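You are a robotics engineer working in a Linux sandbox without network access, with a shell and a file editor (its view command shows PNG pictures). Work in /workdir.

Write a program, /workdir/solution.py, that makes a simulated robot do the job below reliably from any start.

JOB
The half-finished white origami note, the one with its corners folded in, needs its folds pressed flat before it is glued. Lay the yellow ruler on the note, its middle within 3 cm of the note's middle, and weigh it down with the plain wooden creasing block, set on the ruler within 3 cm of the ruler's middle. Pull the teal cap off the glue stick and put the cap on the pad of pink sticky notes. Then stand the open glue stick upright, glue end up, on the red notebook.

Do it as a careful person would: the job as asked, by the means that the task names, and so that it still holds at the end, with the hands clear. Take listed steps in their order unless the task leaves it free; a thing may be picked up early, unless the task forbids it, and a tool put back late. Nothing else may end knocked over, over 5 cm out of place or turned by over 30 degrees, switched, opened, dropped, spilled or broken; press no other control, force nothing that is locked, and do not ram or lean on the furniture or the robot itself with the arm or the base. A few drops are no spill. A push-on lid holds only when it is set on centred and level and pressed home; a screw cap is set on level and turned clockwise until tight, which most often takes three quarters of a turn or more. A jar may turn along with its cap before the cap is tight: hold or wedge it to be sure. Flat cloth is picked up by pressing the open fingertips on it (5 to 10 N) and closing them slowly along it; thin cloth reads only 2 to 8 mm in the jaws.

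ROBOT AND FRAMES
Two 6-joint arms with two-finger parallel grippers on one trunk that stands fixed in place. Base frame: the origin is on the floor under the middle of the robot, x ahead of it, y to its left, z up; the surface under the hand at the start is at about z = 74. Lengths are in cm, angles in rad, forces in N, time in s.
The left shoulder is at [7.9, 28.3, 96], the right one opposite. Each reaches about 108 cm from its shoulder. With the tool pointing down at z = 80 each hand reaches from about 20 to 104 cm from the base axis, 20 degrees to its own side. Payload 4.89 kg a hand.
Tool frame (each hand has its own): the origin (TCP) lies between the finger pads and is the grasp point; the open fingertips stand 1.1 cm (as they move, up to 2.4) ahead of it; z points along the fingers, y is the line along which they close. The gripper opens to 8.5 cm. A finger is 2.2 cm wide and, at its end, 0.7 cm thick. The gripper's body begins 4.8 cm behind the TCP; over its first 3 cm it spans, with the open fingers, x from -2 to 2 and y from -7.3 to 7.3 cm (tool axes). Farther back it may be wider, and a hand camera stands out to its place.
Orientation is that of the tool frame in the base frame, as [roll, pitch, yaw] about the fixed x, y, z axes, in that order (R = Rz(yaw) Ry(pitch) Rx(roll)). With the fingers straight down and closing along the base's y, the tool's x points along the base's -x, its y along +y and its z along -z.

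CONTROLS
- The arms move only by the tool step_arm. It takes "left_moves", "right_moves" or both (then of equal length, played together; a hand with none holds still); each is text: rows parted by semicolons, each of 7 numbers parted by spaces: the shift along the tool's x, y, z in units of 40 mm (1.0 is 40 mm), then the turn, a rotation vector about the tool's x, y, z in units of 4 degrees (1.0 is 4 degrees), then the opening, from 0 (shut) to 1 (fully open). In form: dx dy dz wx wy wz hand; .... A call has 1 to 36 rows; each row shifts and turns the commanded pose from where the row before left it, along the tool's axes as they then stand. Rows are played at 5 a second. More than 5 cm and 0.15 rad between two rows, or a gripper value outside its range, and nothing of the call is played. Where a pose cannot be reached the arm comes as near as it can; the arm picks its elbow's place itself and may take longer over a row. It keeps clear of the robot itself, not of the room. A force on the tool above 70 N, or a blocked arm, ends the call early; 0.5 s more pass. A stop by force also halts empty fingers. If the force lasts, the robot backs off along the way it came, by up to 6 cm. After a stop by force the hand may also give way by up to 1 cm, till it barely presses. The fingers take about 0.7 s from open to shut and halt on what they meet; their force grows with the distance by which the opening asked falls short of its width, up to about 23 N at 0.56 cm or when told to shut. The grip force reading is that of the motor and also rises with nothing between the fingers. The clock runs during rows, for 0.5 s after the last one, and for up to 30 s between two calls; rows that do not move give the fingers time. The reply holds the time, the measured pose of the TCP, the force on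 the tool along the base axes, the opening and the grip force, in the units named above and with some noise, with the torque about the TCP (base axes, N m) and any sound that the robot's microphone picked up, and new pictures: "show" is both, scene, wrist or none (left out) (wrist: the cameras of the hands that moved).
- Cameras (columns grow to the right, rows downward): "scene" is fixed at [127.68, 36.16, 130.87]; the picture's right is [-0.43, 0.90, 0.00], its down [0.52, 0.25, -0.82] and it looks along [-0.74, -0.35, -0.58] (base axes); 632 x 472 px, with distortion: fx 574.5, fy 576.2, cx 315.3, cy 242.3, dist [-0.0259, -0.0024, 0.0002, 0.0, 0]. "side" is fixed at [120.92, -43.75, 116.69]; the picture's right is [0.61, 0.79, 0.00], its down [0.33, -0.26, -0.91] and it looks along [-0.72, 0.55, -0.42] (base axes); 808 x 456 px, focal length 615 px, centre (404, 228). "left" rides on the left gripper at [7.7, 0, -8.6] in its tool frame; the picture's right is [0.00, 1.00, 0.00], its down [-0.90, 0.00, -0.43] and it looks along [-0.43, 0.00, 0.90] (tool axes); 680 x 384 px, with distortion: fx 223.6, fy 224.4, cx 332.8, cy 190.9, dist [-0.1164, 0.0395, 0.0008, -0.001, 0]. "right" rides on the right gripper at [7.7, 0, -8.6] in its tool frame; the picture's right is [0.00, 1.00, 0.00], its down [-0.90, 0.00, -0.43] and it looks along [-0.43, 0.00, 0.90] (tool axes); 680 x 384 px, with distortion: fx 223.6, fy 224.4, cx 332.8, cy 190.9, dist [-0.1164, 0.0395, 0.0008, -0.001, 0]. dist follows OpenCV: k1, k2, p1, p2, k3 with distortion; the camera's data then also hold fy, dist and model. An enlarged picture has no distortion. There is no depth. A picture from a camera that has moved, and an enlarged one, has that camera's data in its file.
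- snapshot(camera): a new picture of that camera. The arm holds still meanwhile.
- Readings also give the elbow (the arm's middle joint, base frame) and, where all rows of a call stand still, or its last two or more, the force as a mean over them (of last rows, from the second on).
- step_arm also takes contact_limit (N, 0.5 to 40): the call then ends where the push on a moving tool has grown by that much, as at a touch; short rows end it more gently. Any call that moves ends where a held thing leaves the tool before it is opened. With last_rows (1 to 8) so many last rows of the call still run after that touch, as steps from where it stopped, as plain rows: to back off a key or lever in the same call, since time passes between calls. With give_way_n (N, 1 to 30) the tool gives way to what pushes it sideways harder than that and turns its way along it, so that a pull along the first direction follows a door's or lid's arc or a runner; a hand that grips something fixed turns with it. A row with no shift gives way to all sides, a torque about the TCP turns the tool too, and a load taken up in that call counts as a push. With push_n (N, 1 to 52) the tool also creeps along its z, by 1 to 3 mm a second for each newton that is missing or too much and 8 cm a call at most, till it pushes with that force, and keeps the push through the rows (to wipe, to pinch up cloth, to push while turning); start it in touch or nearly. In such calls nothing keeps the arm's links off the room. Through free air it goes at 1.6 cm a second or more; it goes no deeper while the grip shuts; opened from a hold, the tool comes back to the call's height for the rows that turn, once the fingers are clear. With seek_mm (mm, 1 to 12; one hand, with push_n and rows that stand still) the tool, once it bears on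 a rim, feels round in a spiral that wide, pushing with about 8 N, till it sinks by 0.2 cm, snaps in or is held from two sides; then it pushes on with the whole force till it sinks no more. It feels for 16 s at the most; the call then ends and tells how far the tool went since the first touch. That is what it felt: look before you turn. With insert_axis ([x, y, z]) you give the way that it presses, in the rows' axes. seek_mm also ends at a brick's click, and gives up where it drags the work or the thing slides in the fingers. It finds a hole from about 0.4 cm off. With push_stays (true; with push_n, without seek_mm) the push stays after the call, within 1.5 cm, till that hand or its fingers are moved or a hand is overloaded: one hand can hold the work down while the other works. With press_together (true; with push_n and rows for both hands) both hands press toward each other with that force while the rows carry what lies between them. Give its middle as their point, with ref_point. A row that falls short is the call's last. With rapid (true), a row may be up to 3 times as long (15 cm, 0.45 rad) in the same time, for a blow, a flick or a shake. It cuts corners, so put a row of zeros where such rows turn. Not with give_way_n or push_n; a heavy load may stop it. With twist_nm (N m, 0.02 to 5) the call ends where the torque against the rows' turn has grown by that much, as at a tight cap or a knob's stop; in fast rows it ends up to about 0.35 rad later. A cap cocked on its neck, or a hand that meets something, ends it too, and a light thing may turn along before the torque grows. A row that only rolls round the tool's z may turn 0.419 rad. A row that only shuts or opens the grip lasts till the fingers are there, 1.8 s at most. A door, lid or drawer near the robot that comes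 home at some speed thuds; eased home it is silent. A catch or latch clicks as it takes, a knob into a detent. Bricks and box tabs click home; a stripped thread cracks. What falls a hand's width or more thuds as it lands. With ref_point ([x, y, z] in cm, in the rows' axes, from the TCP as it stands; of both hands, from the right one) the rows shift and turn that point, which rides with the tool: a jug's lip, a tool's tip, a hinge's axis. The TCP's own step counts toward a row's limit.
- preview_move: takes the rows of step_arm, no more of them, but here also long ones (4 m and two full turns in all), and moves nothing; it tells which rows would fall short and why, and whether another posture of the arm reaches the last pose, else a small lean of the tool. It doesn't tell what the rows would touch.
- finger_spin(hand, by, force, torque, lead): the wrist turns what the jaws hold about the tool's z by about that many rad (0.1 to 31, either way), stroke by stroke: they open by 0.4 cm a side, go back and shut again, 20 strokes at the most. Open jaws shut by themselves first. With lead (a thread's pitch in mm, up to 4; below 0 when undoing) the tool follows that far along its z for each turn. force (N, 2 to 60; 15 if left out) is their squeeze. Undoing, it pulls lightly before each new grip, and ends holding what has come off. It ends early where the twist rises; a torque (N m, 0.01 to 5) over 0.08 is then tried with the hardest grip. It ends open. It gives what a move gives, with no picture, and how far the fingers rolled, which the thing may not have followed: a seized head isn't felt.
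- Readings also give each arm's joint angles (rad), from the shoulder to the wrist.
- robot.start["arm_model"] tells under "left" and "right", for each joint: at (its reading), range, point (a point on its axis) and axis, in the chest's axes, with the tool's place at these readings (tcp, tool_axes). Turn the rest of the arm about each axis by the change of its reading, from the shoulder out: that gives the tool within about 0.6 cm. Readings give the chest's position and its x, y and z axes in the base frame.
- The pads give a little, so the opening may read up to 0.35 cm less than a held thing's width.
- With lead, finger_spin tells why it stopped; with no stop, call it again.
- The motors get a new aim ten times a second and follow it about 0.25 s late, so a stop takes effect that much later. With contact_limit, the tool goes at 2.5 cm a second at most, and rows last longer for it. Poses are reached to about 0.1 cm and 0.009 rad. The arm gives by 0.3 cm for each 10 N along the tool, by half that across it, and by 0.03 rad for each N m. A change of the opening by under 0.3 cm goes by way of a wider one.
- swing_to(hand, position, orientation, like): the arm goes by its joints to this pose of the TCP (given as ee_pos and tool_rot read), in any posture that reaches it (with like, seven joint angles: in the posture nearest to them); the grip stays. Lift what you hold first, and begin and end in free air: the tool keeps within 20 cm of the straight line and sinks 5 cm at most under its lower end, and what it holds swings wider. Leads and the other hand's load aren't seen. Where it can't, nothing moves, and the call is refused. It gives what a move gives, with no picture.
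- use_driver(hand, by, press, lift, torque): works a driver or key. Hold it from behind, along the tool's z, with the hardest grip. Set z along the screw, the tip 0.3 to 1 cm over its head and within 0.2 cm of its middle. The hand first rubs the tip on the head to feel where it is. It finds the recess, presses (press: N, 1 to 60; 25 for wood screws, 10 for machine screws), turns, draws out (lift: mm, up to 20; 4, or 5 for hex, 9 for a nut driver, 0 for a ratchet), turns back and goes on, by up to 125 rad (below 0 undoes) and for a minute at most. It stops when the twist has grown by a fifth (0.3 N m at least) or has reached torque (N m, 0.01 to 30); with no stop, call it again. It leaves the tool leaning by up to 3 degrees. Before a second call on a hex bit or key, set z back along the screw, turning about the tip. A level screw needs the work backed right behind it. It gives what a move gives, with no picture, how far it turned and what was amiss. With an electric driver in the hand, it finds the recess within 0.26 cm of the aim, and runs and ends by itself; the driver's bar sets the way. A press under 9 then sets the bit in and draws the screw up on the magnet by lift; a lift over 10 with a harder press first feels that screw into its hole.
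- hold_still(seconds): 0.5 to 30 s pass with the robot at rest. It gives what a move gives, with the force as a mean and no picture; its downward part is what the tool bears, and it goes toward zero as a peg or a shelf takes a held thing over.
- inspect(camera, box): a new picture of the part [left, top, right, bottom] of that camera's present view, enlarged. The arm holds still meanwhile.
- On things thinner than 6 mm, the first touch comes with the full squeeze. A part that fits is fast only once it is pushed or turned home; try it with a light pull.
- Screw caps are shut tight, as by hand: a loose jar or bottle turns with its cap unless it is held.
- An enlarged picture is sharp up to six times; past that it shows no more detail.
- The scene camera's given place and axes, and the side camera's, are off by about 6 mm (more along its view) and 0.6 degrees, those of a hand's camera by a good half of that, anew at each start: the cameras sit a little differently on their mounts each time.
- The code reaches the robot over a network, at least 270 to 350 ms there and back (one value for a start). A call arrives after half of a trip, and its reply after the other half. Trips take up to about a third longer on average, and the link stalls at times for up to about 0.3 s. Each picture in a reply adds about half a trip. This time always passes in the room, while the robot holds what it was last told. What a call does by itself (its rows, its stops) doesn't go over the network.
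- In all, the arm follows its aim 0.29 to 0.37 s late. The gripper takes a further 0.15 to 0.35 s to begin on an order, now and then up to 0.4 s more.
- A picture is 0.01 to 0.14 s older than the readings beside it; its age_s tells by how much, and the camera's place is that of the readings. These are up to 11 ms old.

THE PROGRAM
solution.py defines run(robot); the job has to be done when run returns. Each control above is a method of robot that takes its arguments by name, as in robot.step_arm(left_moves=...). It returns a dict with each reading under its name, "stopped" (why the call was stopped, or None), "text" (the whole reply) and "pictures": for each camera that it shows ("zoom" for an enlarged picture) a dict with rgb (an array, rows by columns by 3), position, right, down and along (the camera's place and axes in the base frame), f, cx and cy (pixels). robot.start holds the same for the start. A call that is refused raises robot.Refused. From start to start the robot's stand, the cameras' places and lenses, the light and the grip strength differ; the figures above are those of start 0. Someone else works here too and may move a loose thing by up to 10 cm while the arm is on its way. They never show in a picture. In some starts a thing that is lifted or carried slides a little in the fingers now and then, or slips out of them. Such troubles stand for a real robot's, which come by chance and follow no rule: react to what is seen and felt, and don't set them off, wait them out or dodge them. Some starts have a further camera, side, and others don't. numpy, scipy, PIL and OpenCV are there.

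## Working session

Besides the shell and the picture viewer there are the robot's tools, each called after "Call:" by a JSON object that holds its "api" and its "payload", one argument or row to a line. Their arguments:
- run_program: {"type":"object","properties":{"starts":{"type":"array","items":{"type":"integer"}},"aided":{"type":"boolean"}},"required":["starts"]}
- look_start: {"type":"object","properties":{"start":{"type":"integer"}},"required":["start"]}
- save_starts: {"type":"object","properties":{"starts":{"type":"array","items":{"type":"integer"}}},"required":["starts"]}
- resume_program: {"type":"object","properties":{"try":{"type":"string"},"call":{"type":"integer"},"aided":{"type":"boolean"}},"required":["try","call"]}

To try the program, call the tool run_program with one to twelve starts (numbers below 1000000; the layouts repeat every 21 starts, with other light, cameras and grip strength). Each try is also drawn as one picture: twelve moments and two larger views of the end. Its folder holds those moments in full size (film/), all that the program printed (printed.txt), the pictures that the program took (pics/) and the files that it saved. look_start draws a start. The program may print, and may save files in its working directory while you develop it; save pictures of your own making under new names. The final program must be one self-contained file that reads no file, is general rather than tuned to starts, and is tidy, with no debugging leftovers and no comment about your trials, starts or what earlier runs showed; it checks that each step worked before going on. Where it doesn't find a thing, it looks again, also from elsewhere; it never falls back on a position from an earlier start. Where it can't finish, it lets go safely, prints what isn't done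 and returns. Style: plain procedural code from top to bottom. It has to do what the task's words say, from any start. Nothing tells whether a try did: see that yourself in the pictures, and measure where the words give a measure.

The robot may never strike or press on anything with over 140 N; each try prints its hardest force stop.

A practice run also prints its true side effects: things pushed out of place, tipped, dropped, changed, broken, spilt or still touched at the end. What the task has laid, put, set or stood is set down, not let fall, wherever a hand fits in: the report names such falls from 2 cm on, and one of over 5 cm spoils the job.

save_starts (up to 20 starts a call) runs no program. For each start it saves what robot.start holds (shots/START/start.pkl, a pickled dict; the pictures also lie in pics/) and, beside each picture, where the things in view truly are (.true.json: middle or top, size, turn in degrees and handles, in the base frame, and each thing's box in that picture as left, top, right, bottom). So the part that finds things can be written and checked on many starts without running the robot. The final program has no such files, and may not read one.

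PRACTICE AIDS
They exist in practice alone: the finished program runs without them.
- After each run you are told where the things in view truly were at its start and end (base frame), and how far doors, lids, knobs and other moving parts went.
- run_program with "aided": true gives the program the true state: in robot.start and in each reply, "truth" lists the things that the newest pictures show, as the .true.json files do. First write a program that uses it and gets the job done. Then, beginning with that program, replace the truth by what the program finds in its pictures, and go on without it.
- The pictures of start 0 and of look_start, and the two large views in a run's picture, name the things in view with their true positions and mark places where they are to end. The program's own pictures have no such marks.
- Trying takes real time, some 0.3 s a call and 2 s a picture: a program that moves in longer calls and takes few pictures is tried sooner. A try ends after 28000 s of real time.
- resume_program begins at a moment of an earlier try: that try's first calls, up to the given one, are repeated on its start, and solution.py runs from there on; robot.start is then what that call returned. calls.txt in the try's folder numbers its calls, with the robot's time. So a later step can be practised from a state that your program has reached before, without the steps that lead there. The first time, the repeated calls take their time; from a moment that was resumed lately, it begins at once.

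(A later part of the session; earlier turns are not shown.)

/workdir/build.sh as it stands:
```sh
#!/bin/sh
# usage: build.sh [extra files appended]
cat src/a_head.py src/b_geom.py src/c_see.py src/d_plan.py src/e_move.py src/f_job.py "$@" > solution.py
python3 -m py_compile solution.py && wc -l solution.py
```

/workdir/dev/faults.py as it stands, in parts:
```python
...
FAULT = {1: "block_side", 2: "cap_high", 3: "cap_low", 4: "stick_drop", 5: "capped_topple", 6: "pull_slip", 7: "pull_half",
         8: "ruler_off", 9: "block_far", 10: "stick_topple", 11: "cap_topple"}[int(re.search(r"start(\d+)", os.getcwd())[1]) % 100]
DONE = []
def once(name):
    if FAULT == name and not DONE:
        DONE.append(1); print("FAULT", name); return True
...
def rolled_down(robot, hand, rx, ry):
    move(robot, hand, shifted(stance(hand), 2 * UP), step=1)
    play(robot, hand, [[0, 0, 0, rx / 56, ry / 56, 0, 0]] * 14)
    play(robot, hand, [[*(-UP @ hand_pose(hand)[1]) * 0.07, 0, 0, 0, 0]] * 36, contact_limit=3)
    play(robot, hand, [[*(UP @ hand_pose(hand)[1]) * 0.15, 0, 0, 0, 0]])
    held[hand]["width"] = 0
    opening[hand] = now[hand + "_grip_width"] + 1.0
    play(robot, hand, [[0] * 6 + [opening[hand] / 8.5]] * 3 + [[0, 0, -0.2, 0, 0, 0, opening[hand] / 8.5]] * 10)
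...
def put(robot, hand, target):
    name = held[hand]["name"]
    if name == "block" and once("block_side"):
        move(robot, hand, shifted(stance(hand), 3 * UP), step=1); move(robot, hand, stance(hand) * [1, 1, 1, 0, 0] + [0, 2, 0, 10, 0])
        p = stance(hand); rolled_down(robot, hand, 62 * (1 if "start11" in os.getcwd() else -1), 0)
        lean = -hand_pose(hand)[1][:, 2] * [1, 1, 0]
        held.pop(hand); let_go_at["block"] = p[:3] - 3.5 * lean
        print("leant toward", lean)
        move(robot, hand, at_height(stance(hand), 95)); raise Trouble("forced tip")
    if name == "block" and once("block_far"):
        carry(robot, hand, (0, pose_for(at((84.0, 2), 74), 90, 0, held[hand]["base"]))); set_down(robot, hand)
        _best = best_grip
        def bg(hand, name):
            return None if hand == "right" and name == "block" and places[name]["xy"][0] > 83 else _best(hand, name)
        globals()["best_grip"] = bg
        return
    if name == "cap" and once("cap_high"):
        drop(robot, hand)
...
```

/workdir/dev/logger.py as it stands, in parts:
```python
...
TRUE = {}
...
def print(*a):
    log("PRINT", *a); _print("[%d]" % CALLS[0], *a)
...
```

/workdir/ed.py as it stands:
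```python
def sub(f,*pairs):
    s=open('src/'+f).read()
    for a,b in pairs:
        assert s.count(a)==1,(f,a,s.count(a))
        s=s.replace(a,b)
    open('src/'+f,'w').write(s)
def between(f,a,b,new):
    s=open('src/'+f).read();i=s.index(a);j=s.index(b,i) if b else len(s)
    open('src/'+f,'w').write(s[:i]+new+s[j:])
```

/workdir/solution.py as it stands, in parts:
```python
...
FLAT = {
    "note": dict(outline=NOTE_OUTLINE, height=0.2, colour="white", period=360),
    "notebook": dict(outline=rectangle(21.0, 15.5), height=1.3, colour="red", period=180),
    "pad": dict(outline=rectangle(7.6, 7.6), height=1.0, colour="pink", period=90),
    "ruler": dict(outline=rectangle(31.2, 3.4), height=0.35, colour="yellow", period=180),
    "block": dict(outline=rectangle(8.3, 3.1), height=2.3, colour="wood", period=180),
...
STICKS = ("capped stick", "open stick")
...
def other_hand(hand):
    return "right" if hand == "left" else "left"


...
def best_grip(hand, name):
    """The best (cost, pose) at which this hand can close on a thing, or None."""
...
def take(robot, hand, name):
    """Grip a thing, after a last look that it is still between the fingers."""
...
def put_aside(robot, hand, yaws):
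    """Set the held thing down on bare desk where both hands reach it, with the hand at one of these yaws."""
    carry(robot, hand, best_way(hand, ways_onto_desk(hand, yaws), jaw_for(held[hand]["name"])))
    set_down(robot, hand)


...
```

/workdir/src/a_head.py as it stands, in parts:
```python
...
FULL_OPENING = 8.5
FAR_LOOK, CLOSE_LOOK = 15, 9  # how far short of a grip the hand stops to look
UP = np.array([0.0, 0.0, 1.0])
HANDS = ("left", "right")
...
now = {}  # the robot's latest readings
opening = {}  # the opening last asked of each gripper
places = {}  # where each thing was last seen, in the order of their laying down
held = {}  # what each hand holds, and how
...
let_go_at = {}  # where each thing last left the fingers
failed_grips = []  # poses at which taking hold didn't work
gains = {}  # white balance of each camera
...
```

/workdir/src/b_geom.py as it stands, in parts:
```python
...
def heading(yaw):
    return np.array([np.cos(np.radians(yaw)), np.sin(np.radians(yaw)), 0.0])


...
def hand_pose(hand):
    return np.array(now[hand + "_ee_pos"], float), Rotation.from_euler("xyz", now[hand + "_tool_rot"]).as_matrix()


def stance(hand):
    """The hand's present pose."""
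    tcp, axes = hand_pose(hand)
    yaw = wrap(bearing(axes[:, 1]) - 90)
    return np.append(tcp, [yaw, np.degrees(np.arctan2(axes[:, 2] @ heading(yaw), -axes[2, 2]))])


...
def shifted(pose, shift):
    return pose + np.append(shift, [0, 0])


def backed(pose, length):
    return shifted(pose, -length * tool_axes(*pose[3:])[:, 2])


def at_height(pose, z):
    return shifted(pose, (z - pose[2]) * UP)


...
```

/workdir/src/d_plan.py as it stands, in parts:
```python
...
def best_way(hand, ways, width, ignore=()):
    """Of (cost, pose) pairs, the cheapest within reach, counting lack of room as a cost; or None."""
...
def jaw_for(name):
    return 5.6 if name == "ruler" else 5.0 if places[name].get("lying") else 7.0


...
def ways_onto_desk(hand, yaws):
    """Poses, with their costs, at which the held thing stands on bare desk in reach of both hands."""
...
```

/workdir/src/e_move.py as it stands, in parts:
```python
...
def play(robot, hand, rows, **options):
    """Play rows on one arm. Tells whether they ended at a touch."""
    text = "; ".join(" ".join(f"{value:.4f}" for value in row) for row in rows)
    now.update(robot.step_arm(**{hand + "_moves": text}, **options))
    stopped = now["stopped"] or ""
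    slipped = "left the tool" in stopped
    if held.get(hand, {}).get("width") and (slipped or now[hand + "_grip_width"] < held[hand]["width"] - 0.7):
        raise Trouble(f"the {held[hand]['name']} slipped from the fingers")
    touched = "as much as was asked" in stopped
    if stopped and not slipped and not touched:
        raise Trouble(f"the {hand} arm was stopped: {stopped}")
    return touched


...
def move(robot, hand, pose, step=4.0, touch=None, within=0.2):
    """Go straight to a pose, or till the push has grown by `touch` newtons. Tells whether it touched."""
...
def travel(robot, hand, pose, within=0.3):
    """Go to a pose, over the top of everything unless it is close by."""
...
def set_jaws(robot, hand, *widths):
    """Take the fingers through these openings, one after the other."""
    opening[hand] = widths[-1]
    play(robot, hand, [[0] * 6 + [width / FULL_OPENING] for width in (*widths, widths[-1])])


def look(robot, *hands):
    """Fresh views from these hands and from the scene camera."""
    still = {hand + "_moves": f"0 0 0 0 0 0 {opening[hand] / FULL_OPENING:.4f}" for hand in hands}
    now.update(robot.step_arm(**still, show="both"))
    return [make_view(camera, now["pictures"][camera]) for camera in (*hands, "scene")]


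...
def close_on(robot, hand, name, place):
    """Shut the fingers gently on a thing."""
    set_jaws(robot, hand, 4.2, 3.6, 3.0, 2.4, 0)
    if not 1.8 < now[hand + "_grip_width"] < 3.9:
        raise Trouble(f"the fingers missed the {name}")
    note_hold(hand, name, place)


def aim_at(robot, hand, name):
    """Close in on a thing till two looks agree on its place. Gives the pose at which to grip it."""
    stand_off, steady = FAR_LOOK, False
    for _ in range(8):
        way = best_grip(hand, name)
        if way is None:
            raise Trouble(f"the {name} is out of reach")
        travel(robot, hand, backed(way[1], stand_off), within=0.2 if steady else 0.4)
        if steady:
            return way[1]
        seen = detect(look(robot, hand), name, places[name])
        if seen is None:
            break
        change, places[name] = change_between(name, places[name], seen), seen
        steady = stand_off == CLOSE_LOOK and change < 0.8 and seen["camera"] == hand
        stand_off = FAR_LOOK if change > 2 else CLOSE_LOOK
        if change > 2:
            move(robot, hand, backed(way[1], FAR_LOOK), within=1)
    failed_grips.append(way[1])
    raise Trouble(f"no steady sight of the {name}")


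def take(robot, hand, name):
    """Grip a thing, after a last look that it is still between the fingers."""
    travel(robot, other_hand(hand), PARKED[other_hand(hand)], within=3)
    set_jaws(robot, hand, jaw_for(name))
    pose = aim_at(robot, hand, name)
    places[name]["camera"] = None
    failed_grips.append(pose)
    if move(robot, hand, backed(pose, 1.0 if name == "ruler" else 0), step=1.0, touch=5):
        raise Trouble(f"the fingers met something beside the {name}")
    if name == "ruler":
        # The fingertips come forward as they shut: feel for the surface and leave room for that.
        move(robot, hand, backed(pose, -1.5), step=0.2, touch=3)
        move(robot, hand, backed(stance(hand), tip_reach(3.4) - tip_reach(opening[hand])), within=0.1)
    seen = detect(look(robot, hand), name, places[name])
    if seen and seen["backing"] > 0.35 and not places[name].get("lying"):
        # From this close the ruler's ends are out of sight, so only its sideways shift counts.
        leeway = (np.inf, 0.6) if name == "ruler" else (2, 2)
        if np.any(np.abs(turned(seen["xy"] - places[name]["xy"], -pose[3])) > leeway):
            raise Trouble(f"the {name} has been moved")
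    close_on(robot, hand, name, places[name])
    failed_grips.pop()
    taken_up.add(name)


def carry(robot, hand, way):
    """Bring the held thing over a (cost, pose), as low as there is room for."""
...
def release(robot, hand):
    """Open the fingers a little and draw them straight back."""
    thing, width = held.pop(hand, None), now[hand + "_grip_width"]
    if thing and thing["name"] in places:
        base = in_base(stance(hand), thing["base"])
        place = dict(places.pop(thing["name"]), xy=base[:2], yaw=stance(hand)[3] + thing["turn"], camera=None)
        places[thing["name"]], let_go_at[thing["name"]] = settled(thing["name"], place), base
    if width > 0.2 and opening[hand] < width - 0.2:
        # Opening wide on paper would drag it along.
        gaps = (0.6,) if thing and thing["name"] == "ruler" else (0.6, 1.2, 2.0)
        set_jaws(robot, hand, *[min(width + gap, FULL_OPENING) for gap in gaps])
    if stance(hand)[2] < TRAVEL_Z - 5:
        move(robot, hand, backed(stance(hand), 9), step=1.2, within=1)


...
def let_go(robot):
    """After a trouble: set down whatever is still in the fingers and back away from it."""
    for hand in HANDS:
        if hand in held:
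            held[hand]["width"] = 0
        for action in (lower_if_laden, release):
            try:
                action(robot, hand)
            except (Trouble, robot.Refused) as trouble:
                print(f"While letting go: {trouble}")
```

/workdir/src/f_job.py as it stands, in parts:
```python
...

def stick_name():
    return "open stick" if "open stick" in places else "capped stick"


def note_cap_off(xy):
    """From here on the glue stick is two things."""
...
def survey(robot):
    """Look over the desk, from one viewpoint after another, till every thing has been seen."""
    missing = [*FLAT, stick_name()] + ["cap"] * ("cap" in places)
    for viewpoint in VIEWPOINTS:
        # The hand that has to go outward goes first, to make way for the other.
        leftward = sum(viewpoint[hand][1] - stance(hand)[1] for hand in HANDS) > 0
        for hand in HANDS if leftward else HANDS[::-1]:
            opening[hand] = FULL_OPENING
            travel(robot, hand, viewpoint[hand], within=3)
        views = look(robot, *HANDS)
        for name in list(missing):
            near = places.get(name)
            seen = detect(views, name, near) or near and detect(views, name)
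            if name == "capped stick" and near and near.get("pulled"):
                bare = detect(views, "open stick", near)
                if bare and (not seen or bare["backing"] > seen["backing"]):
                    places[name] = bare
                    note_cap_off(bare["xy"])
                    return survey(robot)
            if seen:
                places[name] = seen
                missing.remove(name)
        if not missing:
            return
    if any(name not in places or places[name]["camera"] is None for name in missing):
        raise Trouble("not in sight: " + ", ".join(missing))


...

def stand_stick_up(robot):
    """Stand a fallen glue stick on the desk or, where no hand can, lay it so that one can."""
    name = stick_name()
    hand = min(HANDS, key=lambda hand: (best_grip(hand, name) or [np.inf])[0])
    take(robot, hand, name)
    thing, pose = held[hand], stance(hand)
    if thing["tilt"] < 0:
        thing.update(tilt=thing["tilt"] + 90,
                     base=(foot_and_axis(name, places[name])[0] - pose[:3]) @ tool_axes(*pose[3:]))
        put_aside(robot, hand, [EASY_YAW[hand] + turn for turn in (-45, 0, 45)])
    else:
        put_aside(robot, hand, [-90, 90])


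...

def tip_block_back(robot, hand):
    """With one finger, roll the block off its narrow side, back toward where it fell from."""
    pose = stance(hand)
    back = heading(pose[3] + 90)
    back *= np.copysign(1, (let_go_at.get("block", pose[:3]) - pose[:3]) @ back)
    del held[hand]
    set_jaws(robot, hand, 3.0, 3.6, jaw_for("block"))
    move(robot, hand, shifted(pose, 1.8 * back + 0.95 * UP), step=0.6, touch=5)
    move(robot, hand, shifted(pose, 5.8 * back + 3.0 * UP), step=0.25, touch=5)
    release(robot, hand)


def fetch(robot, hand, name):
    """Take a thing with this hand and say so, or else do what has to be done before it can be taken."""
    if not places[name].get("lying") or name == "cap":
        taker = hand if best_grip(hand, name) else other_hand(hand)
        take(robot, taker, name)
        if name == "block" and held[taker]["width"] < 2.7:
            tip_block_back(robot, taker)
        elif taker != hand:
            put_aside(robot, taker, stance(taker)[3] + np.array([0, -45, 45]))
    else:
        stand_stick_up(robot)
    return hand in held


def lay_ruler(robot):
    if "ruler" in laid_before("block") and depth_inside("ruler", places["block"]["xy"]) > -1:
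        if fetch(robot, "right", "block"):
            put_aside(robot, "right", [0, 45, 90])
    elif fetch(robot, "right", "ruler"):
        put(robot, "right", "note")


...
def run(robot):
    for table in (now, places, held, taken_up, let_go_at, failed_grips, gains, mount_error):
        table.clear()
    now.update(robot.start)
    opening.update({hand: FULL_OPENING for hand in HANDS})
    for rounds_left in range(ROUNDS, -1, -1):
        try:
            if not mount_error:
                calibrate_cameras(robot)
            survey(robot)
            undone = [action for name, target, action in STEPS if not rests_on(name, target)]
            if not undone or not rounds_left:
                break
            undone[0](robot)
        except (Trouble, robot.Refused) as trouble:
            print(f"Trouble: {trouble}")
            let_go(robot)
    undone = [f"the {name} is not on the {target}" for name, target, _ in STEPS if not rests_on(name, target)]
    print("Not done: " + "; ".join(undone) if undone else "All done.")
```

Call:
{"api": "run_program", "payload": {
  "starts": [1101,1201,1009],
  "aided": true
}}

```text
start 1101: the program ran to its end; ended at 314 s after 87 calls; force stops 0; side effects: none; picture: runs/011_start1101/film.png
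truly, at the start (base frame, cm): ruler middle [60.5, 18.9, 74.1], turned -90.0 degrees; folded note middle [77.1, -22.0, 74.4]; creasing block middle [75.0, 2.0, 75.2], turned -90.0 degrees; glue stick middle [88.0, 0.0, 78.5], turned -90.0 degrees; notebook middle [82.0, 18.0, 74.6], turned -90.0 degrees; glue stick cap middle [88.0, 0.0, 82.2], turned -90.0 degrees
truly, at the end (base frame, cm): ruler middle [75.9, -22.2, 74.2], turned -61.0 degrees; folded note middle [77.1, -22.0, 74.2]; creasing block middle [75.8, -21.9, 75.6], turned 120.0 degrees; glue stick middle [88.0, 0.0, 78.5], turned -90.0 degrees; notebook middle [82.0, 18.0, 74.6], turned -90.0 degrees; glue stick cap middle [88.0, 0.0, 82.2], turned -90.0 degrees; sticky notes middle [95.0, -13.0, 74.5], turned -90.0 degrees; hole punch lever middle [104.8, 30.0, 79.5], turned to -0.0 degrees (shut 0.0, open 27.0); pencil middle [102.9, -36.1, 82.7], turned -89.0 degrees; colored pencil middle [102.9, -36.9, 82.6], turned -90.0 degrees; colored pencil middle [102.9, -37.7, 82.7], turned -91.0 degrees; pencil pot middle [101.0, -36.9, 78.8], turned -90.0 degrees; hole punch middle [103.7, 29.9, 76.2], turned -84.0 degrees; embosser lever middle [104.4, 44.4, 78.8], turned to -0.0 degrees (shut 0.0, open 18.0); origami square middle [65.5, 57.0, 74.0]; origami square middle [83.0, 58.5, 74.0]
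truly, parts that move: hole punch lever turns from 0 (shut) to 27 (open) degrees: -0 at the start, -0 to -0 on the way, -0 at the end; embosser lever turns from 0 (shut) to 18 (open) degrees: -0 at the start, -0 to -0 on the way, -0 at the end
[38] Trouble: the block has been moved
[54] FAULT block_side
[61] leant toward [-0.16  0.87  0.  ]
[62] Trouble: forced tip
[87] All done.

start 1201: the program ran to its end; ended at 262 s after 70 calls; force stops 0; side effects: none; picture: runs/011_start1201/film.png
truly, at the start (base frame, cm): ruler middle [65.5, 18.9, 74.1], turned -90.0 degrees; folded note middle [82.1, -22.0, 74.4]; creasing block middle [80.0, 2.0, 75.2], turned -90.0 degrees; glue stick middle [93.0, 0.0, 78.5], turned -90.0 degrees; notebook middle [87.0, 18.0, 74.6], turned -90.0 degrees; origami square middle [70.5, 57.0, 74.0]; glue stick cap middle [93.0, 0.0, 82.2], turned -90.0 degrees
truly, at the end (base frame, cm): ruler middle [80.9, -21.7, 74.2], turned -59.0 degrees; folded note middle [82.1, -22.0, 74.2]; creasing block middle [81.1, -21.6, 75.6], turned 121.0 degrees; glue stick middle [93.0, 0.0, 78.5], turned -90.0 degrees; notebook middle [87.1, 17.2, 74.6], turned -89.0 degrees; glue stick cap middle [93.0, 0.0, 82.2], turned -90.0 degrees; sticky notes middle [100.0, -13.0, 74.5], turned -90.0 degrees; pencil middle [107.9, -36.1, 82.7], turned -89.0 degrees; origami square middle [70.5, 57.0, 74.0]; hole punch lever middle [109.8, 30.0, 79.5], turned to -0.0 degrees (shut 0.0, open 27.0); colored pencil middle [107.9, -37.7, 82.7], turned -91.0 degrees; pencil pot middle [106.0, -36.9, 78.8], turned -90.0 degrees
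truly, parts that move: hole punch lever turns from 0 (shut) to 27 (open) degrees: -0 at the start, -0 to -0 on the way, -0 at the end
[37] FAULT block_side
[44] leant toward [ 0.15 -0.87  0.  ]
[45] Trouble: forced tip
[70] All done.

start 1009: the program ran to its end; ended at 1828 s after 478 calls; force stops 0; side effects: none; picture: runs/011_start1009/film.png
truly, at the start (base frame, cm): ruler middle [65.5, 18.9, 74.1], turned -90.0 degrees; folded note middle [82.1, -22.0, 74.4]; creasing block middle [80.0, 2.0, 75.2], turned -90.0 degrees; glue stick middle [93.0, 0.0, 78.5], turned -90.0 degrees; notebook middle [87.0, 18.0, 74.6], turned -90.0 degrees; origami square middle [70.5, 57.0, 74.0]; origami square middle [88.0, 58.5, 74.0]; glue stick cap middle [93.0, 0.0, 82.2], turned -90.0 degrees
truly, at the end (base frame, cm): ruler middle [81.6, -22.0, 74.2], turned -59.0 degrees; folded note middle [82.1, -22.0, 74.1]; creasing block middle [83.5, 2.2, 75.2], turned -91.0 degrees; glue stick middle [93.0, 0.0, 78.5], turned -90.0 degrees; notebook middle [87.0, 18.0, 74.6], turned -90.0 degrees; glue stick cap middle [93.0, 0.0, 82.2], turned -90.0 degrees; sticky notes middle [100.0, -13.0, 74.5], turned -90.0 degrees; pencil middle [107.9, -36.1, 82.7], turned -89.0 degrees; origami square middle [70.5, 57.0, 74.0]; colored pencil middle [107.9, -36.9, 82.6], turned -90.0 degrees; hole punch lever middle [109.8, 30.0, 79.5], turned to -0.0 degrees (shut 0.0, open 27.0); colored pencil middle [107.9, -37.7, 82.7], turned -91.0 degrees; pencil pot middle [106.0, -36.9, 78.8], turned -90.0 degrees; hole punch middle [108.7, 29.9, 76.2], turned -84.0 degrees
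truly, parts that move: hole punch lever turns from 0 (shut) to 27 (open) degrees: -0 at the start, -0 to -0 on the way, -0 at the end
[21] Trouble: the ruler slipped from the fingers
[64] FAULT block_far
[478] Not done: the block is not on the ruler
```

```bash
cd /workdir && short(){ cut -c1-${2:-135} | sed 's/stopped in row/ST/; s/(right hand)//; s/(left hand)//; s/  */ /g'; }; for s in 1101 1201; do echo == $s; sed -n '/FAULT/,$p' runs/011_start$s/log.txt | grep -E "DET [0-9]+ block|w[23]\.|PRINT" | short | sed -n 4,12p; done;  grep -B1 "block has been moved" runs/011_start1101/log.txt | short; grep -E "DET [0-9]+ (ruler|note)" runs/011_start1101/log.txt | short | head -8;  grep -E "DET [0-9]+ (ruler|note)" runs/011_start1201/log.txt | short | head -8
```

```text
== 1101
 57 t214.5 R3 [67. 4.12 81.77 10.29 0. ] w3.20 F[-0.3, 0.5, -0.9] 
 58 t218.3 R14 [66.92 4.2 81.85 10.12 -0. ] w3.20 F[0.5, 0.4, 0.3] 
 59 t223.0 R36 [66.97 4.27 77.22 10.12 -0. ] w3.20 F[0.2, -0.4, 1.1] 3 ST 19 : the force on the tool change
 60 t224.3 R1 [67.01 4.29 77.79 10.12 -0. ] w3.20 F[0.1, -0.2, -0.1] 
PRINT leant toward [-0.16 0.87 0. ]
PRINT Trouble: forced tip
DET 65 block near [67.3 0.35] z74.0 yaw 9 left s0.85 b1.38 TRUE [67.5 0.6 75.2] yaw -170.0 tilt 0 err 0.32 1.0s
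DET 70 block near [67.58 0.49] z74.0 yaw 9 right s0.85 b1.07 TRUE [67.5 0.6 75.2] yaw -170.0 tilt 0 err 0.14 0.6s
DET 72 block near [67.74 0.57] z74.0 yaw 10 right s0.80 b1.03 TRUE [67.5 0.6 75.2] yaw -170.0 tilt 0 err 0.25 0.7s
== 1201
 40 t160.7 R3 [80.03 4.09 81.61 10.29 0.23] w3.27 F[0.0, 0.1, -0.3] 
 41 t164.6 R14 [80.04 4.05 81.64 10.64 1.8 ] w3.27 F[0.8, -0.6, -0.7] 
 42 t169.0 R36 [80.07 4.06 77.23 10.64 1.8 ] w3.27 F[-0.3, 0.1, 0.2] 3 ST 18 : the force on the tool change
 43 t170.2 R1 [80.06 4.06 77.8 10.42 1.28] w3.27 F[0.3, 0.9, -0.5] 
PRINT leant toward [ 0.15 -0.87 0. ]
PRINT Trouble: forced tip
DET 48 block near [79.5 6.36] z74.0 yaw 11 left s0.74 b1.28 TRUE [79.5 6.7 75.2] yaw -170.0 tilt 0 err 0.34 0.9s
DET 53 block near [79.52 6.56] z74.0 yaw 9 right s0.81 b0.93 TRUE [79.5 6.7 75.2] yaw -170.0 tilt 0 err 0.14 0.8s
DET 55 block near [79.68 6.67] z74.0 yaw 10 right s0.82 b1.03 TRUE [79.5 6.7 75.2] yaw -170.0 tilt 0 err 0.19 0.6s
DET 38 block near [67.83 1.89] z74.0 yaw 85 right s0.66 b0.46 TRUE [66.8 2.1 75.2] yaw -94.0 tilt 0 err 1.05 0.4s
PRINT Trouble: the block has been moved
DET 4 note glob [ 76.33 -22.27] z74.0 yaw 120 right s0.72 b1.73 TRUE [ 76.64 -22.27 74.4 ] yaw None tilt None err 0.31 25.7s
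DET 4 notebook glob [81.79 17.96] z74.0 yaw -1 left s0.89 b1.90 TRUE [82. 18. 74.6] yaw -90.0 tilt 0 err 0.22 10.9s
DET 4 ruler glob [60.33 18.96] z74.0 yaw 90 left s0.89 b1.20 TRUE [60.5 18.9 74.1] yaw -90.0 tilt 0 err 0.18 14.0s
DET 9 ruler near [60.68 18.59] z74.0 yaw 90 right s0.91 b1.22 TRUE [60.5 18.9 74.1] yaw -90.0 tilt 0 err 0.36 3.0s
DET 11 ruler near [60.66 18.47] z74.0 yaw 89 right s0.92 b1.25 TRUE [60.5 18.9 74.1] yaw -90.0 tilt 0 err 0.46 3.2s
DET 17 ruler near [60.61 15.94] z74.0 yaw 89 right s0.71 b1.00 TRUE [60.5 18.9 74.1] yaw -90.0 tilt 0 err 2.96 3.5s
DET 21 note near [ 76.64 -22.11] z74.0 yaw 120 right s0.79 b0.99 TRUE [ 76.64 -22.27 74.4 ] yaw None tilt None err 0.16 4.7s
DET 28 note near [ 76.34 -22.3 ] z74.0 yaw 120 right s0.66 b1.59 TRUE [ 76.64 -22.27 74.1 ] yaw None tilt None err 0.31 3.9s
DET 4 note glob [ 81.32 -22.25] z74.0 yaw 120 right s0.93 b1.96 TRUE [ 81.64 -22.27 74.4 ] yaw None tilt None err 0.32 25.9s
DET 4 notebook glob [86.78 17.1 ] z74.0 yaw 1 left s0.86 b1.79 TRUE [87. 18. 74.6] yaw -90.0 tilt 0 err 0.93 10.7s
DET 4 ruler glob [65.37 18.72] z74.0 yaw 90 left s0.87 b1.70 TRUE [65.5 18.9 74.1] yaw -90.0 tilt 0 err 0.22 13.5s
DET 9 ruler near [65.44 18.39] z74.0 yaw 90 right s0.91 b1.24 TRUE [65.5 18.9 74.1] yaw -90.0 tilt 0 err 0.51 3.1s
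DET 11 ruler near [65.41 18.2 ] z74.0 yaw 90 right s0.91 b1.23 TRUE [65.5 18.9 74.1] yaw -90.0 tilt 0 err 0.71 3.1s
DET 15 ruler near [65.48 22.39] z74.0 yaw 90 right s0.92 b0.72 TRUE [65.5 18.9 74.1] yaw -90.0 tilt 0 err 3.49 3.3s
DET 19 note near [ 81.29 -22.18] z74.0 yaw 120 right s0.79 b0.91 TRUE [ 81.64 -22.27 74.4 ] yaw None tilt None err 0.36 4.7s
DET 26 note near [ 81.35 -22.27] z74.0 yaw 120 right s0.86 b1.77 TRUE [ 81.64 -22.27 74.1 ] yaw None tilt None err 0.29 5.1s
```

```bash
cd /workdir && cat > /tmp/e.py <<'EOF'
import sys; sys.path.insert(0,'/workdir')
from ed import *
sub('d_plan.py',
 ('''    return 5.6 if name == "ruler" else 5.0 if places[name].get("lying") else 7.0
''','''    """How wide the fingers open to go round a thing."""
    return 5.0 if places[name].get("lying") else {"ruler": 5.6, "block": 6.0}.get(name, 7.0)
'''))
sub('f_job.py',
 ('''    move(robot, hand, shifted(pose, 1.8 * back + 0.95 * UP), step=0.6, touch=5)
    move(robot, hand, shifted(pose, 5.8 * back + 3.0 * UP), step=0.25, touch=5)
''','''    move(robot, hand, shifted(pose, 1.5 * back + 1.0 * UP), step=0.6, touch=5)
    move(robot, hand, shifted(pose, 5.5 * back + 2.6 * UP), step=0.25, touch=5)
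'''))
s=open('dev/faults.py').read()
i=s.index('    if name == "block" and once("block_side")'); j=s.index('    if name == "block" and once("block_far")')
s=s[:i]+'''    if name == "block" and FAULT == "block_side" and not DONE and ROLLS:
        move(robot, hand, shifted(stance(hand), 3 * UP), step=1); move(robot, hand, np.array([76, 1, 80, 10, 0.]))
        p = stance(hand); rolled_down(robot, hand, ROLLS.pop(0), 0)
        lean = -hand_pose(hand)[1][:, 2] * [1, 1, 0]
        held.pop(hand); let_go_at["block"] = p[:3] - 8 * lean
        move(robot, hand, at_height(stance(hand), 95)); look(robot, hand)
        print("FAULT", lean, TRUE.get("creasing block", {}).get("tilt"))
        if TRUE.get("creasing block", {}).get("tilt", 0) > 45: DONE.append(1)
        return
'''+s[j:]
s=s.replace('DONE = []\n','DONE = []\nROLLS = [a * (1 if "start11" in os.getcwd() else -1) for a in (76, 84, 70, 90)]\n').replace('play(robot, hand, [[*(UP @ hand_pose(hand)[1]) * 0.15','play(robot, hand, [[*(UP @ hand_pose(hand)[1]) * 0.08').replace("shifted(stance(hand), 2 * UP), step=1)\n    play","shifted(stance(hand), 4 * UP), step=1)\n    play")
open('dev/faults.py','w').write(s)
EOF
python3 /tmp/e.py && ./build.sh dev/logger.py dev/faults.py
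```

```text
1199 solution.py
```

Call:
{"api": "run_program", "payload": {
  "starts": [1101,1401],
  "aided": true
}}

```text
start 1101: the program ran to its end; ended at 479 s after 136 calls; force stops 0; side effects: creasing block tipped; picture: runs/012_start1101/film.png
truly, at the start (base frame, cm): ruler middle [60.5, 18.9, 74.1], turned -90.0 degrees; folded note middle [77.1, -22.0, 74.4]; creasing block middle [75.0, 2.0, 75.2], turned -90.0 degrees; glue stick middle [88.0, 0.0, 78.5], turned -90.0 degrees; notebook middle [82.0, 18.0, 74.6], turned -90.0 degrees; glue stick cap middle [88.0, 0.0, 82.2], turned -90.0 degrees
truly, at the end (base frame, cm): ruler middle [76.0, -22.0, 74.2], turned -60.0 degrees; folded note middle [77.1, -22.0, 74.1]; creasing block middle [75.7, -21.9, 75.6], turned 120.0 degrees; glue stick middle [88.0, 0.0, 78.5], turned -90.0 degrees; notebook middle [82.0, 18.0, 74.6], turned -90.0 degrees; glue stick cap middle [88.0, 0.0, 82.2], turned -90.0 degrees; sticky notes middle [95.0, -13.0, 74.5], turned -90.0 degrees; hole punch lever middle [104.8, 30.0, 79.5], turned to -0.0 degrees (shut 0.0, open 27.0); pencil middle [102.9, -36.1, 82.7], turned -89.0 degrees; colored pencil middle [102.9, -36.9, 82.6], turned -90.0 degrees; colored pencil middle [102.9, -37.7, 82.7], turned -91.0 degrees; pencil pot middle [101.0, -36.9, 78.8], turned -90.0 degrees; hole punch middle [103.7, 29.9, 76.2], turned -84.0 degrees; origami square middle [65.5, 57.0, 74.0]; embosser lever middle [104.4, 44.4, 78.8], turned to -0.0 degrees (shut 0.0, open 18.0); origami square middle [83.0, 58.5, 74.0]
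truly, parts that move: hole punch lever turns from 0 (shut) to 27 (open) degrees: -0 at the start, -0 to -0 on the way, -0 at the end; embosser lever turns from 0 (shut) to 18 (open) degrees: -0 at the start, -0 to -0 on the way, -0 at the end
[47] FAULT [-0.15  0.8   0.  ] 0
[59] Trouble: the fingers met something beside the block
[86] FAULT [-0.15  0.79  0.  ] 0
[111] FAULT [-0.15  0.81  0.  ] 180
[136] All done.

start 1401: the program ran to its end; ended at 1246 s after 359 calls; force stops 0; side effects: creasing block tipped; picture: runs/012_start1401/film.png
truly, at the start (base frame, cm): ruler middle [65.5, 18.9, 74.1], turned -90.0 degrees; folded note middle [82.1, -22.0, 74.4]; creasing block middle [80.0, 2.0, 75.2], turned -90.0 degrees; glue stick middle [93.0, 0.0, 78.5], turned -90.0 degrees; notebook middle [87.0, 18.0, 74.6], turned -90.0 degrees
truly, at the end (base frame, cm): ruler middle [81.7, -22.3, 74.2], turned -60.0 degrees; folded note middle [82.1, -22.1, 74.1]; creasing block middle [81.6, -21.9, 75.6], turned 120.0 degrees; glue stick middle [93.0, 0.0, 78.5], turned -90.0 degrees; notebook middle [87.0, 18.0, 74.6], turned -90.0 degrees; glue stick cap middle [93.0, 0.0, 82.2], turned -90.0 degrees; sticky notes middle [100.0, -13.0, 74.5], turned -90.0 degrees; pencil middle [107.9, -36.1, 82.7], turned -89.0 degrees; origami square middle [70.5, 57.0, 74.0]; hole punch lever middle [109.8, 30.0, 79.5], turned to -0.0 degrees (shut 0.0, open 27.0); colored pencil middle [107.9, -37.7, 82.7], turned -91.0 degrees; pencil pot middle [106.0, -36.9, 78.8], turned -90.0 degrees
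truly, parts that move: hole punch lever turns from 0 (shut) to 27 (open) degrees: -0 at the start, -0 to -0 on the way, -0 at the end
[16] Trouble: the ruler has been moved
[68] FAULT [ 0.17 -0.96  0.  ] 0
[91] FAULT [ 0.18 -0.98  0.  ] 90
[123] Trouble: the right hand can't get to [80. -1. 91.]
[359] All done.
```

```bash
cd /workdir && short(){ cut -c1-${2:-135} | sed 's/stopped in row/ST/; s/(right hand)//; s/(left hand)//; s/  */ /g'; }; sed -n '/^  91 /,$p' runs/012_start1401/log.txt > /tmp/l.txt; awk '/CALL survey/{f=1} f&&/DET [0-9]+ block/{print; f=0} /^  [0-9]+ .* R6 .* w[23]\./{print}' /tmp/l.txt | short | cut -c1-115 | head -30; sed -n '/^  10[4-9] /,/^  124 /p' /tmp/l.txt | grep -v DET | short | cut -c1-100 | head -22
```

```text
DET 94 block near [76.17 -5.49] z74.0 yaw 34 right s0.83 b1.25 TRUE [76.1 -5.6 75.7] yaw -146.0 tilt 90 err 0.13 0.
 105 t379.1 R6 [76.51 -5.59 76.51 33.38 -0. ] w2.37 F[0.6, 0.1, -1.1] 
DET 113 block near [75.24 -4.06] z74.0 yaw 33 right s0.82 b1.31 TRUE [75.2 -4.2 75.7] yaw -147.0 tilt 90 err 0.14 1
DET 126 block near [75.22 -4.03] z74.0 yaw 33 right s0.82 b1.30 TRUE [75.2 -4.2 75.7] yaw -147.0 tilt 90 err 0.18 1
 137 t490.5 R6 [75.58 -4.26 76.69 32.58 0.29] w2.41 F[-0.4, 0.7, 0.6] 
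DET 145 block near [74.66 -3.23] z74.0 yaw 32 right s0.81 b1.30 TRUE [74.6 -3.4 75.7] yaw -148.0 tilt 90 err 0.18 1
 156 t554.9 R6 [74.88 -3.14 76.69 25.3 -0.29] w2.41 F[-0.2, -0.9, 0.2] 
DET 164 block near [74.09 -1.93] z74.0 yaw 26 right s0.81 b1.29 TRUE [74.1 -2.1 75.7] yaw -155.0 tilt 90 err 0.18 1
 175 t620.0 R6 [74.36 -1.91 76.67 19.63 -0.17] w2.41 F[0.2, 0.4, 0.6] 
DET 183 block near [73.47 -0.48] z74.0 yaw 21 right s0.80 b1.24 TRUE [73.5 -0.7 75.7] yaw -159.0 tilt 90 err 0.22 1
 194 t686.4 R6 [73.97 -0.75 76.6 19.69 0.11] w2.41 F[-0.7, -0.5, 0.8] 
DET 202 block near [73.02 0.43] z74.0 yaw 19 right s0.81 b1.28 TRUE [73.1 0.3 75.7] yaw -160.0 tilt 90 err 0.15 1.1
 214 t754.5 R6 [73.33 0.52 76.7 26.1 -0.11] w2.40 F[0.3, -1.2, 0.2] 
DET 222 block near [72.23 1.72] z74.0 yaw 26 right s0.80 b1.31 TRUE [72.2 1.6 75.7] yaw -153.0 tilt 90 err 0.13 1.0
 233 t821.1 R6 [72.79 1.64 76.79 25.7 0.23] w2.37 F[-0.7, 0.2, 0.0] 
DET 241 block near [71.76 2.68] z74.0 yaw 26 right s0.79 b1.29 TRUE [71.8 2.5 75.7] yaw -154.0 tilt 90 err 0.18 0.7
 252 t879.6 R6 [71.83 3.02 76.81 26.5 0. ] w2.39 F[0.1, -0.1, -0.2] 
DET 260 block near [70.96 4.13] z74.0 yaw 26 right s0.78 b1.28 TRUE [71. 3.9 75.7] yaw -154.0 tilt 90 err 0.24 1.0s
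 271 t947.8 R6 [71.4 3.98 76.65 25.82 -0. ] w2.40 F[0.4, -1.0, 0.1] 
DET 279 block near [70.35 5.36] z74.0 yaw 26 right s0.78 b1.29 TRUE [70.3 5.3 75.7] yaw -154.0 tilt 90 err 0.07 1.1
 291 t1016.2 R6 [70.68 5.33 76.6 24.9 0.29] w2.39 F[0.5, -0.4, 0.4] 
DET 299 block near [69.65 6.55] z74.0 yaw 25 right s0.75 b1.28 TRUE [69.7 6.5 75.7] yaw -156.0 tilt 90 err 0.07 1.0
 310 t1084.7 R6 [70.14 6.49 76.72 23.53 0. ] w2.41 F[-0.1, 0.6, 0.0] 
DET 318 block near [69.12 7.7 ] z74.0 yaw 24 right s0.73 b1.22 TRUE [69.1 7.6 75.7] yaw -157.0 tilt 90 err 0.10 1.2
 329 t1150.3 R6 [69.48 8.04 76.63 29.71 -0. ] w2.40 F[-0.5, 0.5, 0.4] 
DET 337 block near [70.59 4.74] z74.0 yaw 31 right s0.75 b1.48 TRUE [70.6 4.9 75.2] yaw -150.0 tilt 180 err 0.16 1.
 348 t1215.8 R6 [70.72 4.92 76.64 30.29 -0.17] w3.39 F[-0.2, -0.2, 0.6] 
DET 359 block near [ 81.53 -21.88] z74.5 yaw 118 right s0.91 b1.83 TRUE [ 81.6 -21.9 75.6] yaw 120.0 tilt 180 err 0
 104 t374.2 R1 [76.51 -5.59 76.5 33.38 -0.11] w6.04 F[-0.5, 1.2, -0.6] both 
 105 t379.1 R6 [76.51 -5.59 76.51 33.38 -0. ] w2.37 F[0.6, 0.1, -1.1] 
 106 t382.1 R4 [76.51 -5.59 76.51 33.38 -0. ] w6.05 F[0.8, 0.6, -0.6] 
 107 t383.9 R4 [75.66 -4.45 77.54 33.38 0.06] w6.05 F[-0.4, 0.3, 0.3] 5 
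 108 t388.4 R18 [73.34 -0.93 79.16 33.38 0.06] w6.05 F[-0.5, 0.7, 0.3] 5 
CALL release right
 109 t391.0 R8 [73.3 -0.94 88.07 33.38 0.06] w6.05 F[-0.2, 0.5, -0.4] 
CALL survey
 110 t393.0 R2 [73.48 -0.91 95.21 33.38 0.11] w8.53 F[-1.1, -0.3, -0.2] 
 111 t395.2 R6 [ 80. -11.94 101.76 0.26 0.11] w8.53 F[0.2, -0.1, 0.3] 
 112 t397.8 L8 [ 74.11 25.96 101.95 0.03 -0.11] w8.51 F[0.6, -0.9, -0.3] 
 113 t398.9 L1 [ 74.11 26.01 101.99 0.03 -0. ] w8.51 F[0.6, 0.7, -0.6] R1 [ 79.99 -11.9 101.74 0.38 
CALL take right block
 114 t421.4 L8 [ 60.02 52.02 102.07 0.02 0.11] w8.51 F[0.5, 0.1, -0.5] 
 115 t423.2 R2 [ 80. -11.93 101.75 0.38 0.11] w6.04 F[0.5, 1.1, 0.6] 
 116 t428.2 R25 [ 80.04 -3.56 96.59 -112.77 15.18] w6.04 F[0.3, -1.4, 0.2] right hand out of reach, 
 117 t429.4 R6 [ 79.86 -3.46 96.47 -114.26 15.3 ] w6.04 F[0.2, 0.7, -0.3] right hand out of reach, a
 118 t430.6 R6 [ 79.85 -3.49 96.45 -115.43 15.18] w6.04 F[-0.3, -0.7, 0.0] right hand out of reach, 
 119 t431.7 R6 [ 79.7 -3.48 96.35 -116.98 15.18] w6.04 F[-0.3, 1.0, -0.4] right hand out of reach, a
 120 t432.9 R6 [ 79.53 -3.31 95.73 -119.33 15.41] w6.04 F[0.4, 0.6, -1.1] right hand out of reach, a
 121 t434.1 R5 [ 79.42 -3.18 95.27 -121.88 15.3 ] w6.04 F[-0.2, 0.3, -0.1] right hand out of reach, 
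 122 t435.3 R5 [ 79.36 -3.12 94.71 -124.55 15.7 ] w6.04 F[-0.5, -0.5, 0.6] right hand out of reach, 
```

```bash
cd /workdir && cat > /tmp/e.py <<'EOF'
import sys; sys.path.insert(0,'/workdir')
from ed import *
between('f_job.py','def tip_block_back','def fetch','''def roll_block_back(robot, hand):
    """Lean the block off its narrow side, back toward where it fell from, and let it settle flat."""
    pose = stance(hand)
    way = np.copysign(1, (let_go_at.get("block", pose[:3]) - pose[:3]) @ heading(pose[3] + 90))
    set_jaws(robot, hand, 3.6)
    move(robot, hand, shifted(pose, 1.6 * UP), step=1.0)
    close_on(robot, hand, "block", places["block"])
    carry(robot, hand, best_way(hand, ways_onto_desk(hand, [0]), FULL_OPENING))
    play(robot, hand, [[0, 0, 0, 1.25 * way, 0, 0, 0]] * 10)
    play(robot, hand, [[*(-0.06 * UP @ hand_pose(hand)[1]), 0, 0, 0, 0]] * 24, contact_limit=3)
    set_jaws(robot, hand, 3.2)
    play(robot, hand, [[0, 0, -0.15, 0, 0, 0, opening[hand] / FULL_OPENING]] * 8)
    release(robot, hand)


''')
sub('f_job.py',('tip_block_back(robot, taker)','roll_block_back(robot, taker)'),
 ('let_go_at, failed_grips,','let_go_at, aims, failed_grips,'))
sub('a_head.py',('failed_grips = []','aims = {}  # the pose at which each hand is about to take hold\nfailed_grips = []'))
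sub('e_move.py',
 ('''    if held.get(hand, {}).get("width") and (slipped or now[hand + "_grip_width"] < held[hand]["width"] - 0.7):
''','''    holding = hand in held and opening[hand] == 0 and held[hand]["width"] > 0
    if holding and (slipped or now[hand + "_grip_width"] < held[hand]["width"] - 0.7):
'''),
 ('''    stand_off, steady = FAR_LOOK, False
''','''    stand_off, steady = FAR_LOOK, False
    '''.rstrip(' ')),
 ('''        travel(robot, hand, backed(way[1], stand_off), within=0.2 if steady else 0.4)
        if steady:
            return way[1]
''','''        pose = aims[hand] = way[1]
        travel(robot, hand, backed(pose, stand_off), within=0.2 if steady else 0.4)
        if steady:
            return pose
'''),
 ('''            move(robot, hand, backed(way[1], FAR_LOOK), within=1)
    failed_grips.append(way[1])
''','''            move(robot, hand, backed(pose, FAR_LOOK), within=1)
'''),
 ('''    failed_grips.append(pose)
''',''),
 ('''    failed_grips.pop()
''','''    del aims[hand]
'''),
 ('''    for hand in HANDS:
        if hand in held:
''','''    failed_grips.extend(aims.values())
    aims.clear()
    for hand in HANDS:
        if hand in held:
'''),
 ('''    set_jaws(robot, hand, 4.2, 3.6, 3.0, 2.4, 0)
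''','''    held.pop(hand, None)
    set_jaws(robot, hand, *[width for width in (4.2, 3.6, 3.0, 2.4, 0) if width < opening[hand]])
'''))
s=open('dev/faults.py').read()
s=s.replace('(76, 84, 70, 90)','(84, 86, 82, 88, 84)').replace('''        if TRUE.get("creasing block", {}).get("tilt", 0) > 45: DONE.append(1)''','''        let_go_at["block"] = np.array(TRUE["creasing block"]["centre"], float) - 3 * lean
        if TRUE.get("creasing block", {}).get("tilt", 0) > 45: DONE.append(1)''')
open('dev/faults.py','w').write(s)
EOF
python3 /tmp/e.py && ./build.sh dev/logger.py dev/faults.py
```

```text
1207 solution.py
```

Call:
{"api": "run_program", "payload": {
  "starts": [1401,1501],
  "aided": true
}}

```text
start 1401: the program ran to its end; ended at 329 s after 97 calls; force stops 0; side effects: none; picture: runs/013_start1401/film.png
truly, at the start (base frame, cm): ruler middle [65.5, 18.9, 74.1], turned -90.0 degrees; folded note middle [82.1, -22.0, 74.4]; creasing block middle [80.0, 2.0, 75.2], turned -90.0 degrees; glue stick middle [93.0, 0.0, 78.5], turned -90.0 degrees; notebook middle [87.0, 18.0, 74.6], turned -90.0 degrees
truly, at the end (base frame, cm): ruler middle [81.3, -22.2, 74.2], turned -61.0 degrees; folded note middle [82.1, -22.0, 74.1]; creasing block middle [81.4, -21.9, 75.6], turned 119.0 degrees; glue stick middle [93.0, 0.0, 78.5], turned -90.0 degrees; notebook middle [87.0, 18.0, 74.6], turned -90.0 degrees; glue stick cap middle [93.0, 0.0, 82.2], turned -90.0 degrees; sticky notes middle [100.0, -13.0, 74.5], turned -90.0 degrees; pencil middle [107.9, -36.1, 82.7], turned -89.0 degrees; origami square middle [70.5, 57.0, 74.0]; colored pencil middle [107.9, -36.9, 82.6], turned -90.0 degrees; hole punch lever middle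 [109.8, 30.0, 79.5], turned to -0.0 degrees (shut 0.0, open 27.0); colored pencil middle [107.9, -37.7, 82.7], turned -91.0 degrees; pencil pot middle [106.0, -36.9, 78.8], turned -90.0 degrees; hole punch middle [108.7, 29.9, 76.2], turned -84.0 degrees
truly, parts that move: hole punch lever turns from 0 (shut) to 27 (open) degrees: -0 at the start, -0 to -0 on the way, -0 at the end
[48] FAULT [ 0.18 -0.98  0.  ] 89
[97] All done.

start 1501: the program ran to its end; ended at 534 s after 155 calls; force stops 0; side effects: creasing block tipped; picture: runs/013_start1501/film.png
truly, at the start (base frame, cm): ruler middle [65.5, 18.9, 74.1], turned -90.0 degrees; folded note middle [82.1, -22.0, 74.4]; creasing block middle [80.0, 2.0, 75.2], turned -90.0 degrees; glue stick middle [93.0, 0.0, 78.5], turned -90.0 degrees; notebook middle [87.0, 18.0, 74.6], turned -90.0 degrees; origami square middle [70.5, 57.0, 74.0]; glue stick cap middle [93.0, 0.0, 82.2], turned -90.0 degrees
truly, at the end (base frame, cm): ruler middle [81.8, -22.3, 74.2], turned -47.0 degrees; folded note middle [82.0, -22.6, 74.1]; creasing block middle [81.9, -22.1, 75.6], turned 133.0 degrees; glue stick middle [93.0, 0.0, 78.5], turned -90.0 degrees; notebook middle [87.0, 18.0, 74.6], turned -90.0 degrees; glue stick cap middle [93.0, 0.0, 82.2], turned -90.0 degrees; sticky notes middle [100.0, -13.0, 74.5], turned -90.0 degrees; pencil middle [107.9, -36.1, 82.7], turned -89.0 degrees; origami square middle [70.5, 57.0, 74.0]; colored pencil middle [107.9, -36.9, 82.6], turned -90.0 degrees; colored pencil middle [107.9, -37.7, 82.7], turned -91.0 degrees; hole punch lever middle [109.8, 30.0, 79.5], turned to -0.0 degrees (shut 0.0, open 27.0); pencil pot middle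 [106.0, -36.9, 78.8], turned -90.0 degrees
truly, parts that move: hole punch lever turns from 0 (shut) to 27 (open) degrees: -0 at the start, -0 to -0 on the way, -0 at the end
[48] FAULT [ 0.17 -0.98  0.  ] 0
[71] FAULT [ 0.17 -0.98  0.  ] 115
[86] Trouble: the fingers missed the block
[105] Trouble: the fingers missed the block
[155] All done.
```

```bash
cd /workdir && short(){ cut -c1-${2:-135} | sed 's/stopped in row/ST/; s/(right hand)//; s/(left hand)//; s/  */ /g'; }; sed -n '/^  71 /,$p' runs/013_start1501/log.txt > /tmp/l.txt; awk '/CALL survey/{f=1} f&&/DET [0-9]+ block/{print; f=0} /^  [0-9]+ .* R[4-6] .* w[0-4]\./{print} /CALL carry/{print}' /tmp/l.txt | short | cut -c1-125 | head -30
```

```text
DET 74 block near [79.25 -8.9 ] z74.2 yaw -3 right s0.88 b1.50 TRUE [79.4 -8.7 75.4] yaw 178.0 tilt 115 err 0.25 1.2s
 83 t294.2 R6 [79.33 -8.9 76.86 -3.13 0.11] w2.34 F[0.0, 0.3, 0.2] 
 86 t300.5 R4 [79.43 -8.88 79.57 -3.13 0.11] w0.02 F[0.5, -0.1, 19.3] 
DET 92 block near [78.93 -9.54] z74.2 yaw -2 right s0.85 b1.53 TRUE [79.2 -9.4 75.3] yaw 177.0 tilt 114 err 0.30 0.7s
 102 t355.8 R6 [79.24 -9.49 77.03 -3.3 0.52] w2.38 F[-1.0, 0.5, 0.5] 
 105 t361.2 R4 [79.39 -9.38 79.57 -3.3 0.57] w0.03 F[-1.6, 0.5, 18.1] 
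DET 111 block near [ 78.96 -10.28] z74.2 yaw -5 right s0.83 b1.45 TRUE [ 79.2 -10.1 75.2] yaw 176.0 tilt 114 err 0.30 1.0s
 121 t418.7 R6 [ 79.34 -10.13 76.83 -4.33 0.11] w2.40 F[0.2, 1.3, -0.5] 
 124 t424.6 R4 [ 79.39 -10.16 78.39 -4.27 -0. ] w2.48 F[0.2, -0.5, 1.3] 
CALL carry right (np.float64(0.949234276811709), array([74.21, -2.46, 78.19, 0. , 0. ]))
DET 135 block near [73.76 -4.99] z74.0 yaw -0 right s0.89 b1.58 TRUE [74.1 -5. 75.2] yaw 180.0 tilt 180 err 0.34 1.1s
 145 t506.0 R6 [73.93 -5.18 76.76 0.61 0.23] w3.36 F[-0.4, -0.3, -0.1] 
CALL carry right (np.float64(1.8500990437767644), array([ 81.93, -21.99, 77.31, -46.71, 0. ]))
DET 155 block near [ 81.62 -21.76] z74.5 yaw 133 left s0.75 b1.19 TRUE [ 81.9 -22.1 75.6] yaw 133.0 tilt 180 err 0.44 0.7s
```

```bash
cd /workdir && cat > /tmp/e.py <<'EOF'
import sys; sys.path.insert(0,'/workdir')
from ed import *
sub('f_job.py',('shifted(pose, 1.6 * UP)','shifted(pose, 1.3 * UP)'))
between('f_job.py','def fetch','def lay_ruler','''def fetch(robot, hand, name):
    """Take a thing with this hand, or do what has to be done first. Tells whether the hand has it."""
    if name in STICKS and places[name]["lying"]:
        stand_stick_up(robot, name)
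        return False
    taker = hand if best_grip(hand, name) else other_hand(hand)
    take(robot, taker, name)
    if name == "block" and held[taker]["width"] < 2.7:
        roll_block_back(robot, taker)
    elif taker != hand:
        put_aside(robot, taker, stance(taker)[3] + np.array([0, -45, 45]))
    return hand in held


''')
sub('f_job.py',('''def stand_stick_up(robot):
    """Stand a fallen glue stick on the desk or, where no hand can, lay it so that one can."""
    name = stick_name()
''','''def stand_stick_up(robot, name):
    """Stand a fallen glue stick on the desk or, where no hand can, lay it so that one can."""
'''),
('''def stick_name():
    return "open stick" if "open stick" in places else "capped stick"


''',''),
('''    missing = [*FLAT, stick_name()] + ["cap"] * ("cap" in places)
''','''    missing = [*FLAT, "open stick", "cap"] if "cap" in places else [*FLAT, "capped stick"]
'''))
EOF
python3 /tmp/e.py && ./build.sh dev/logger.py && python3 -m pyflakes solution.py 2>/dev/null | head
```

```text
1125 solution.py
```

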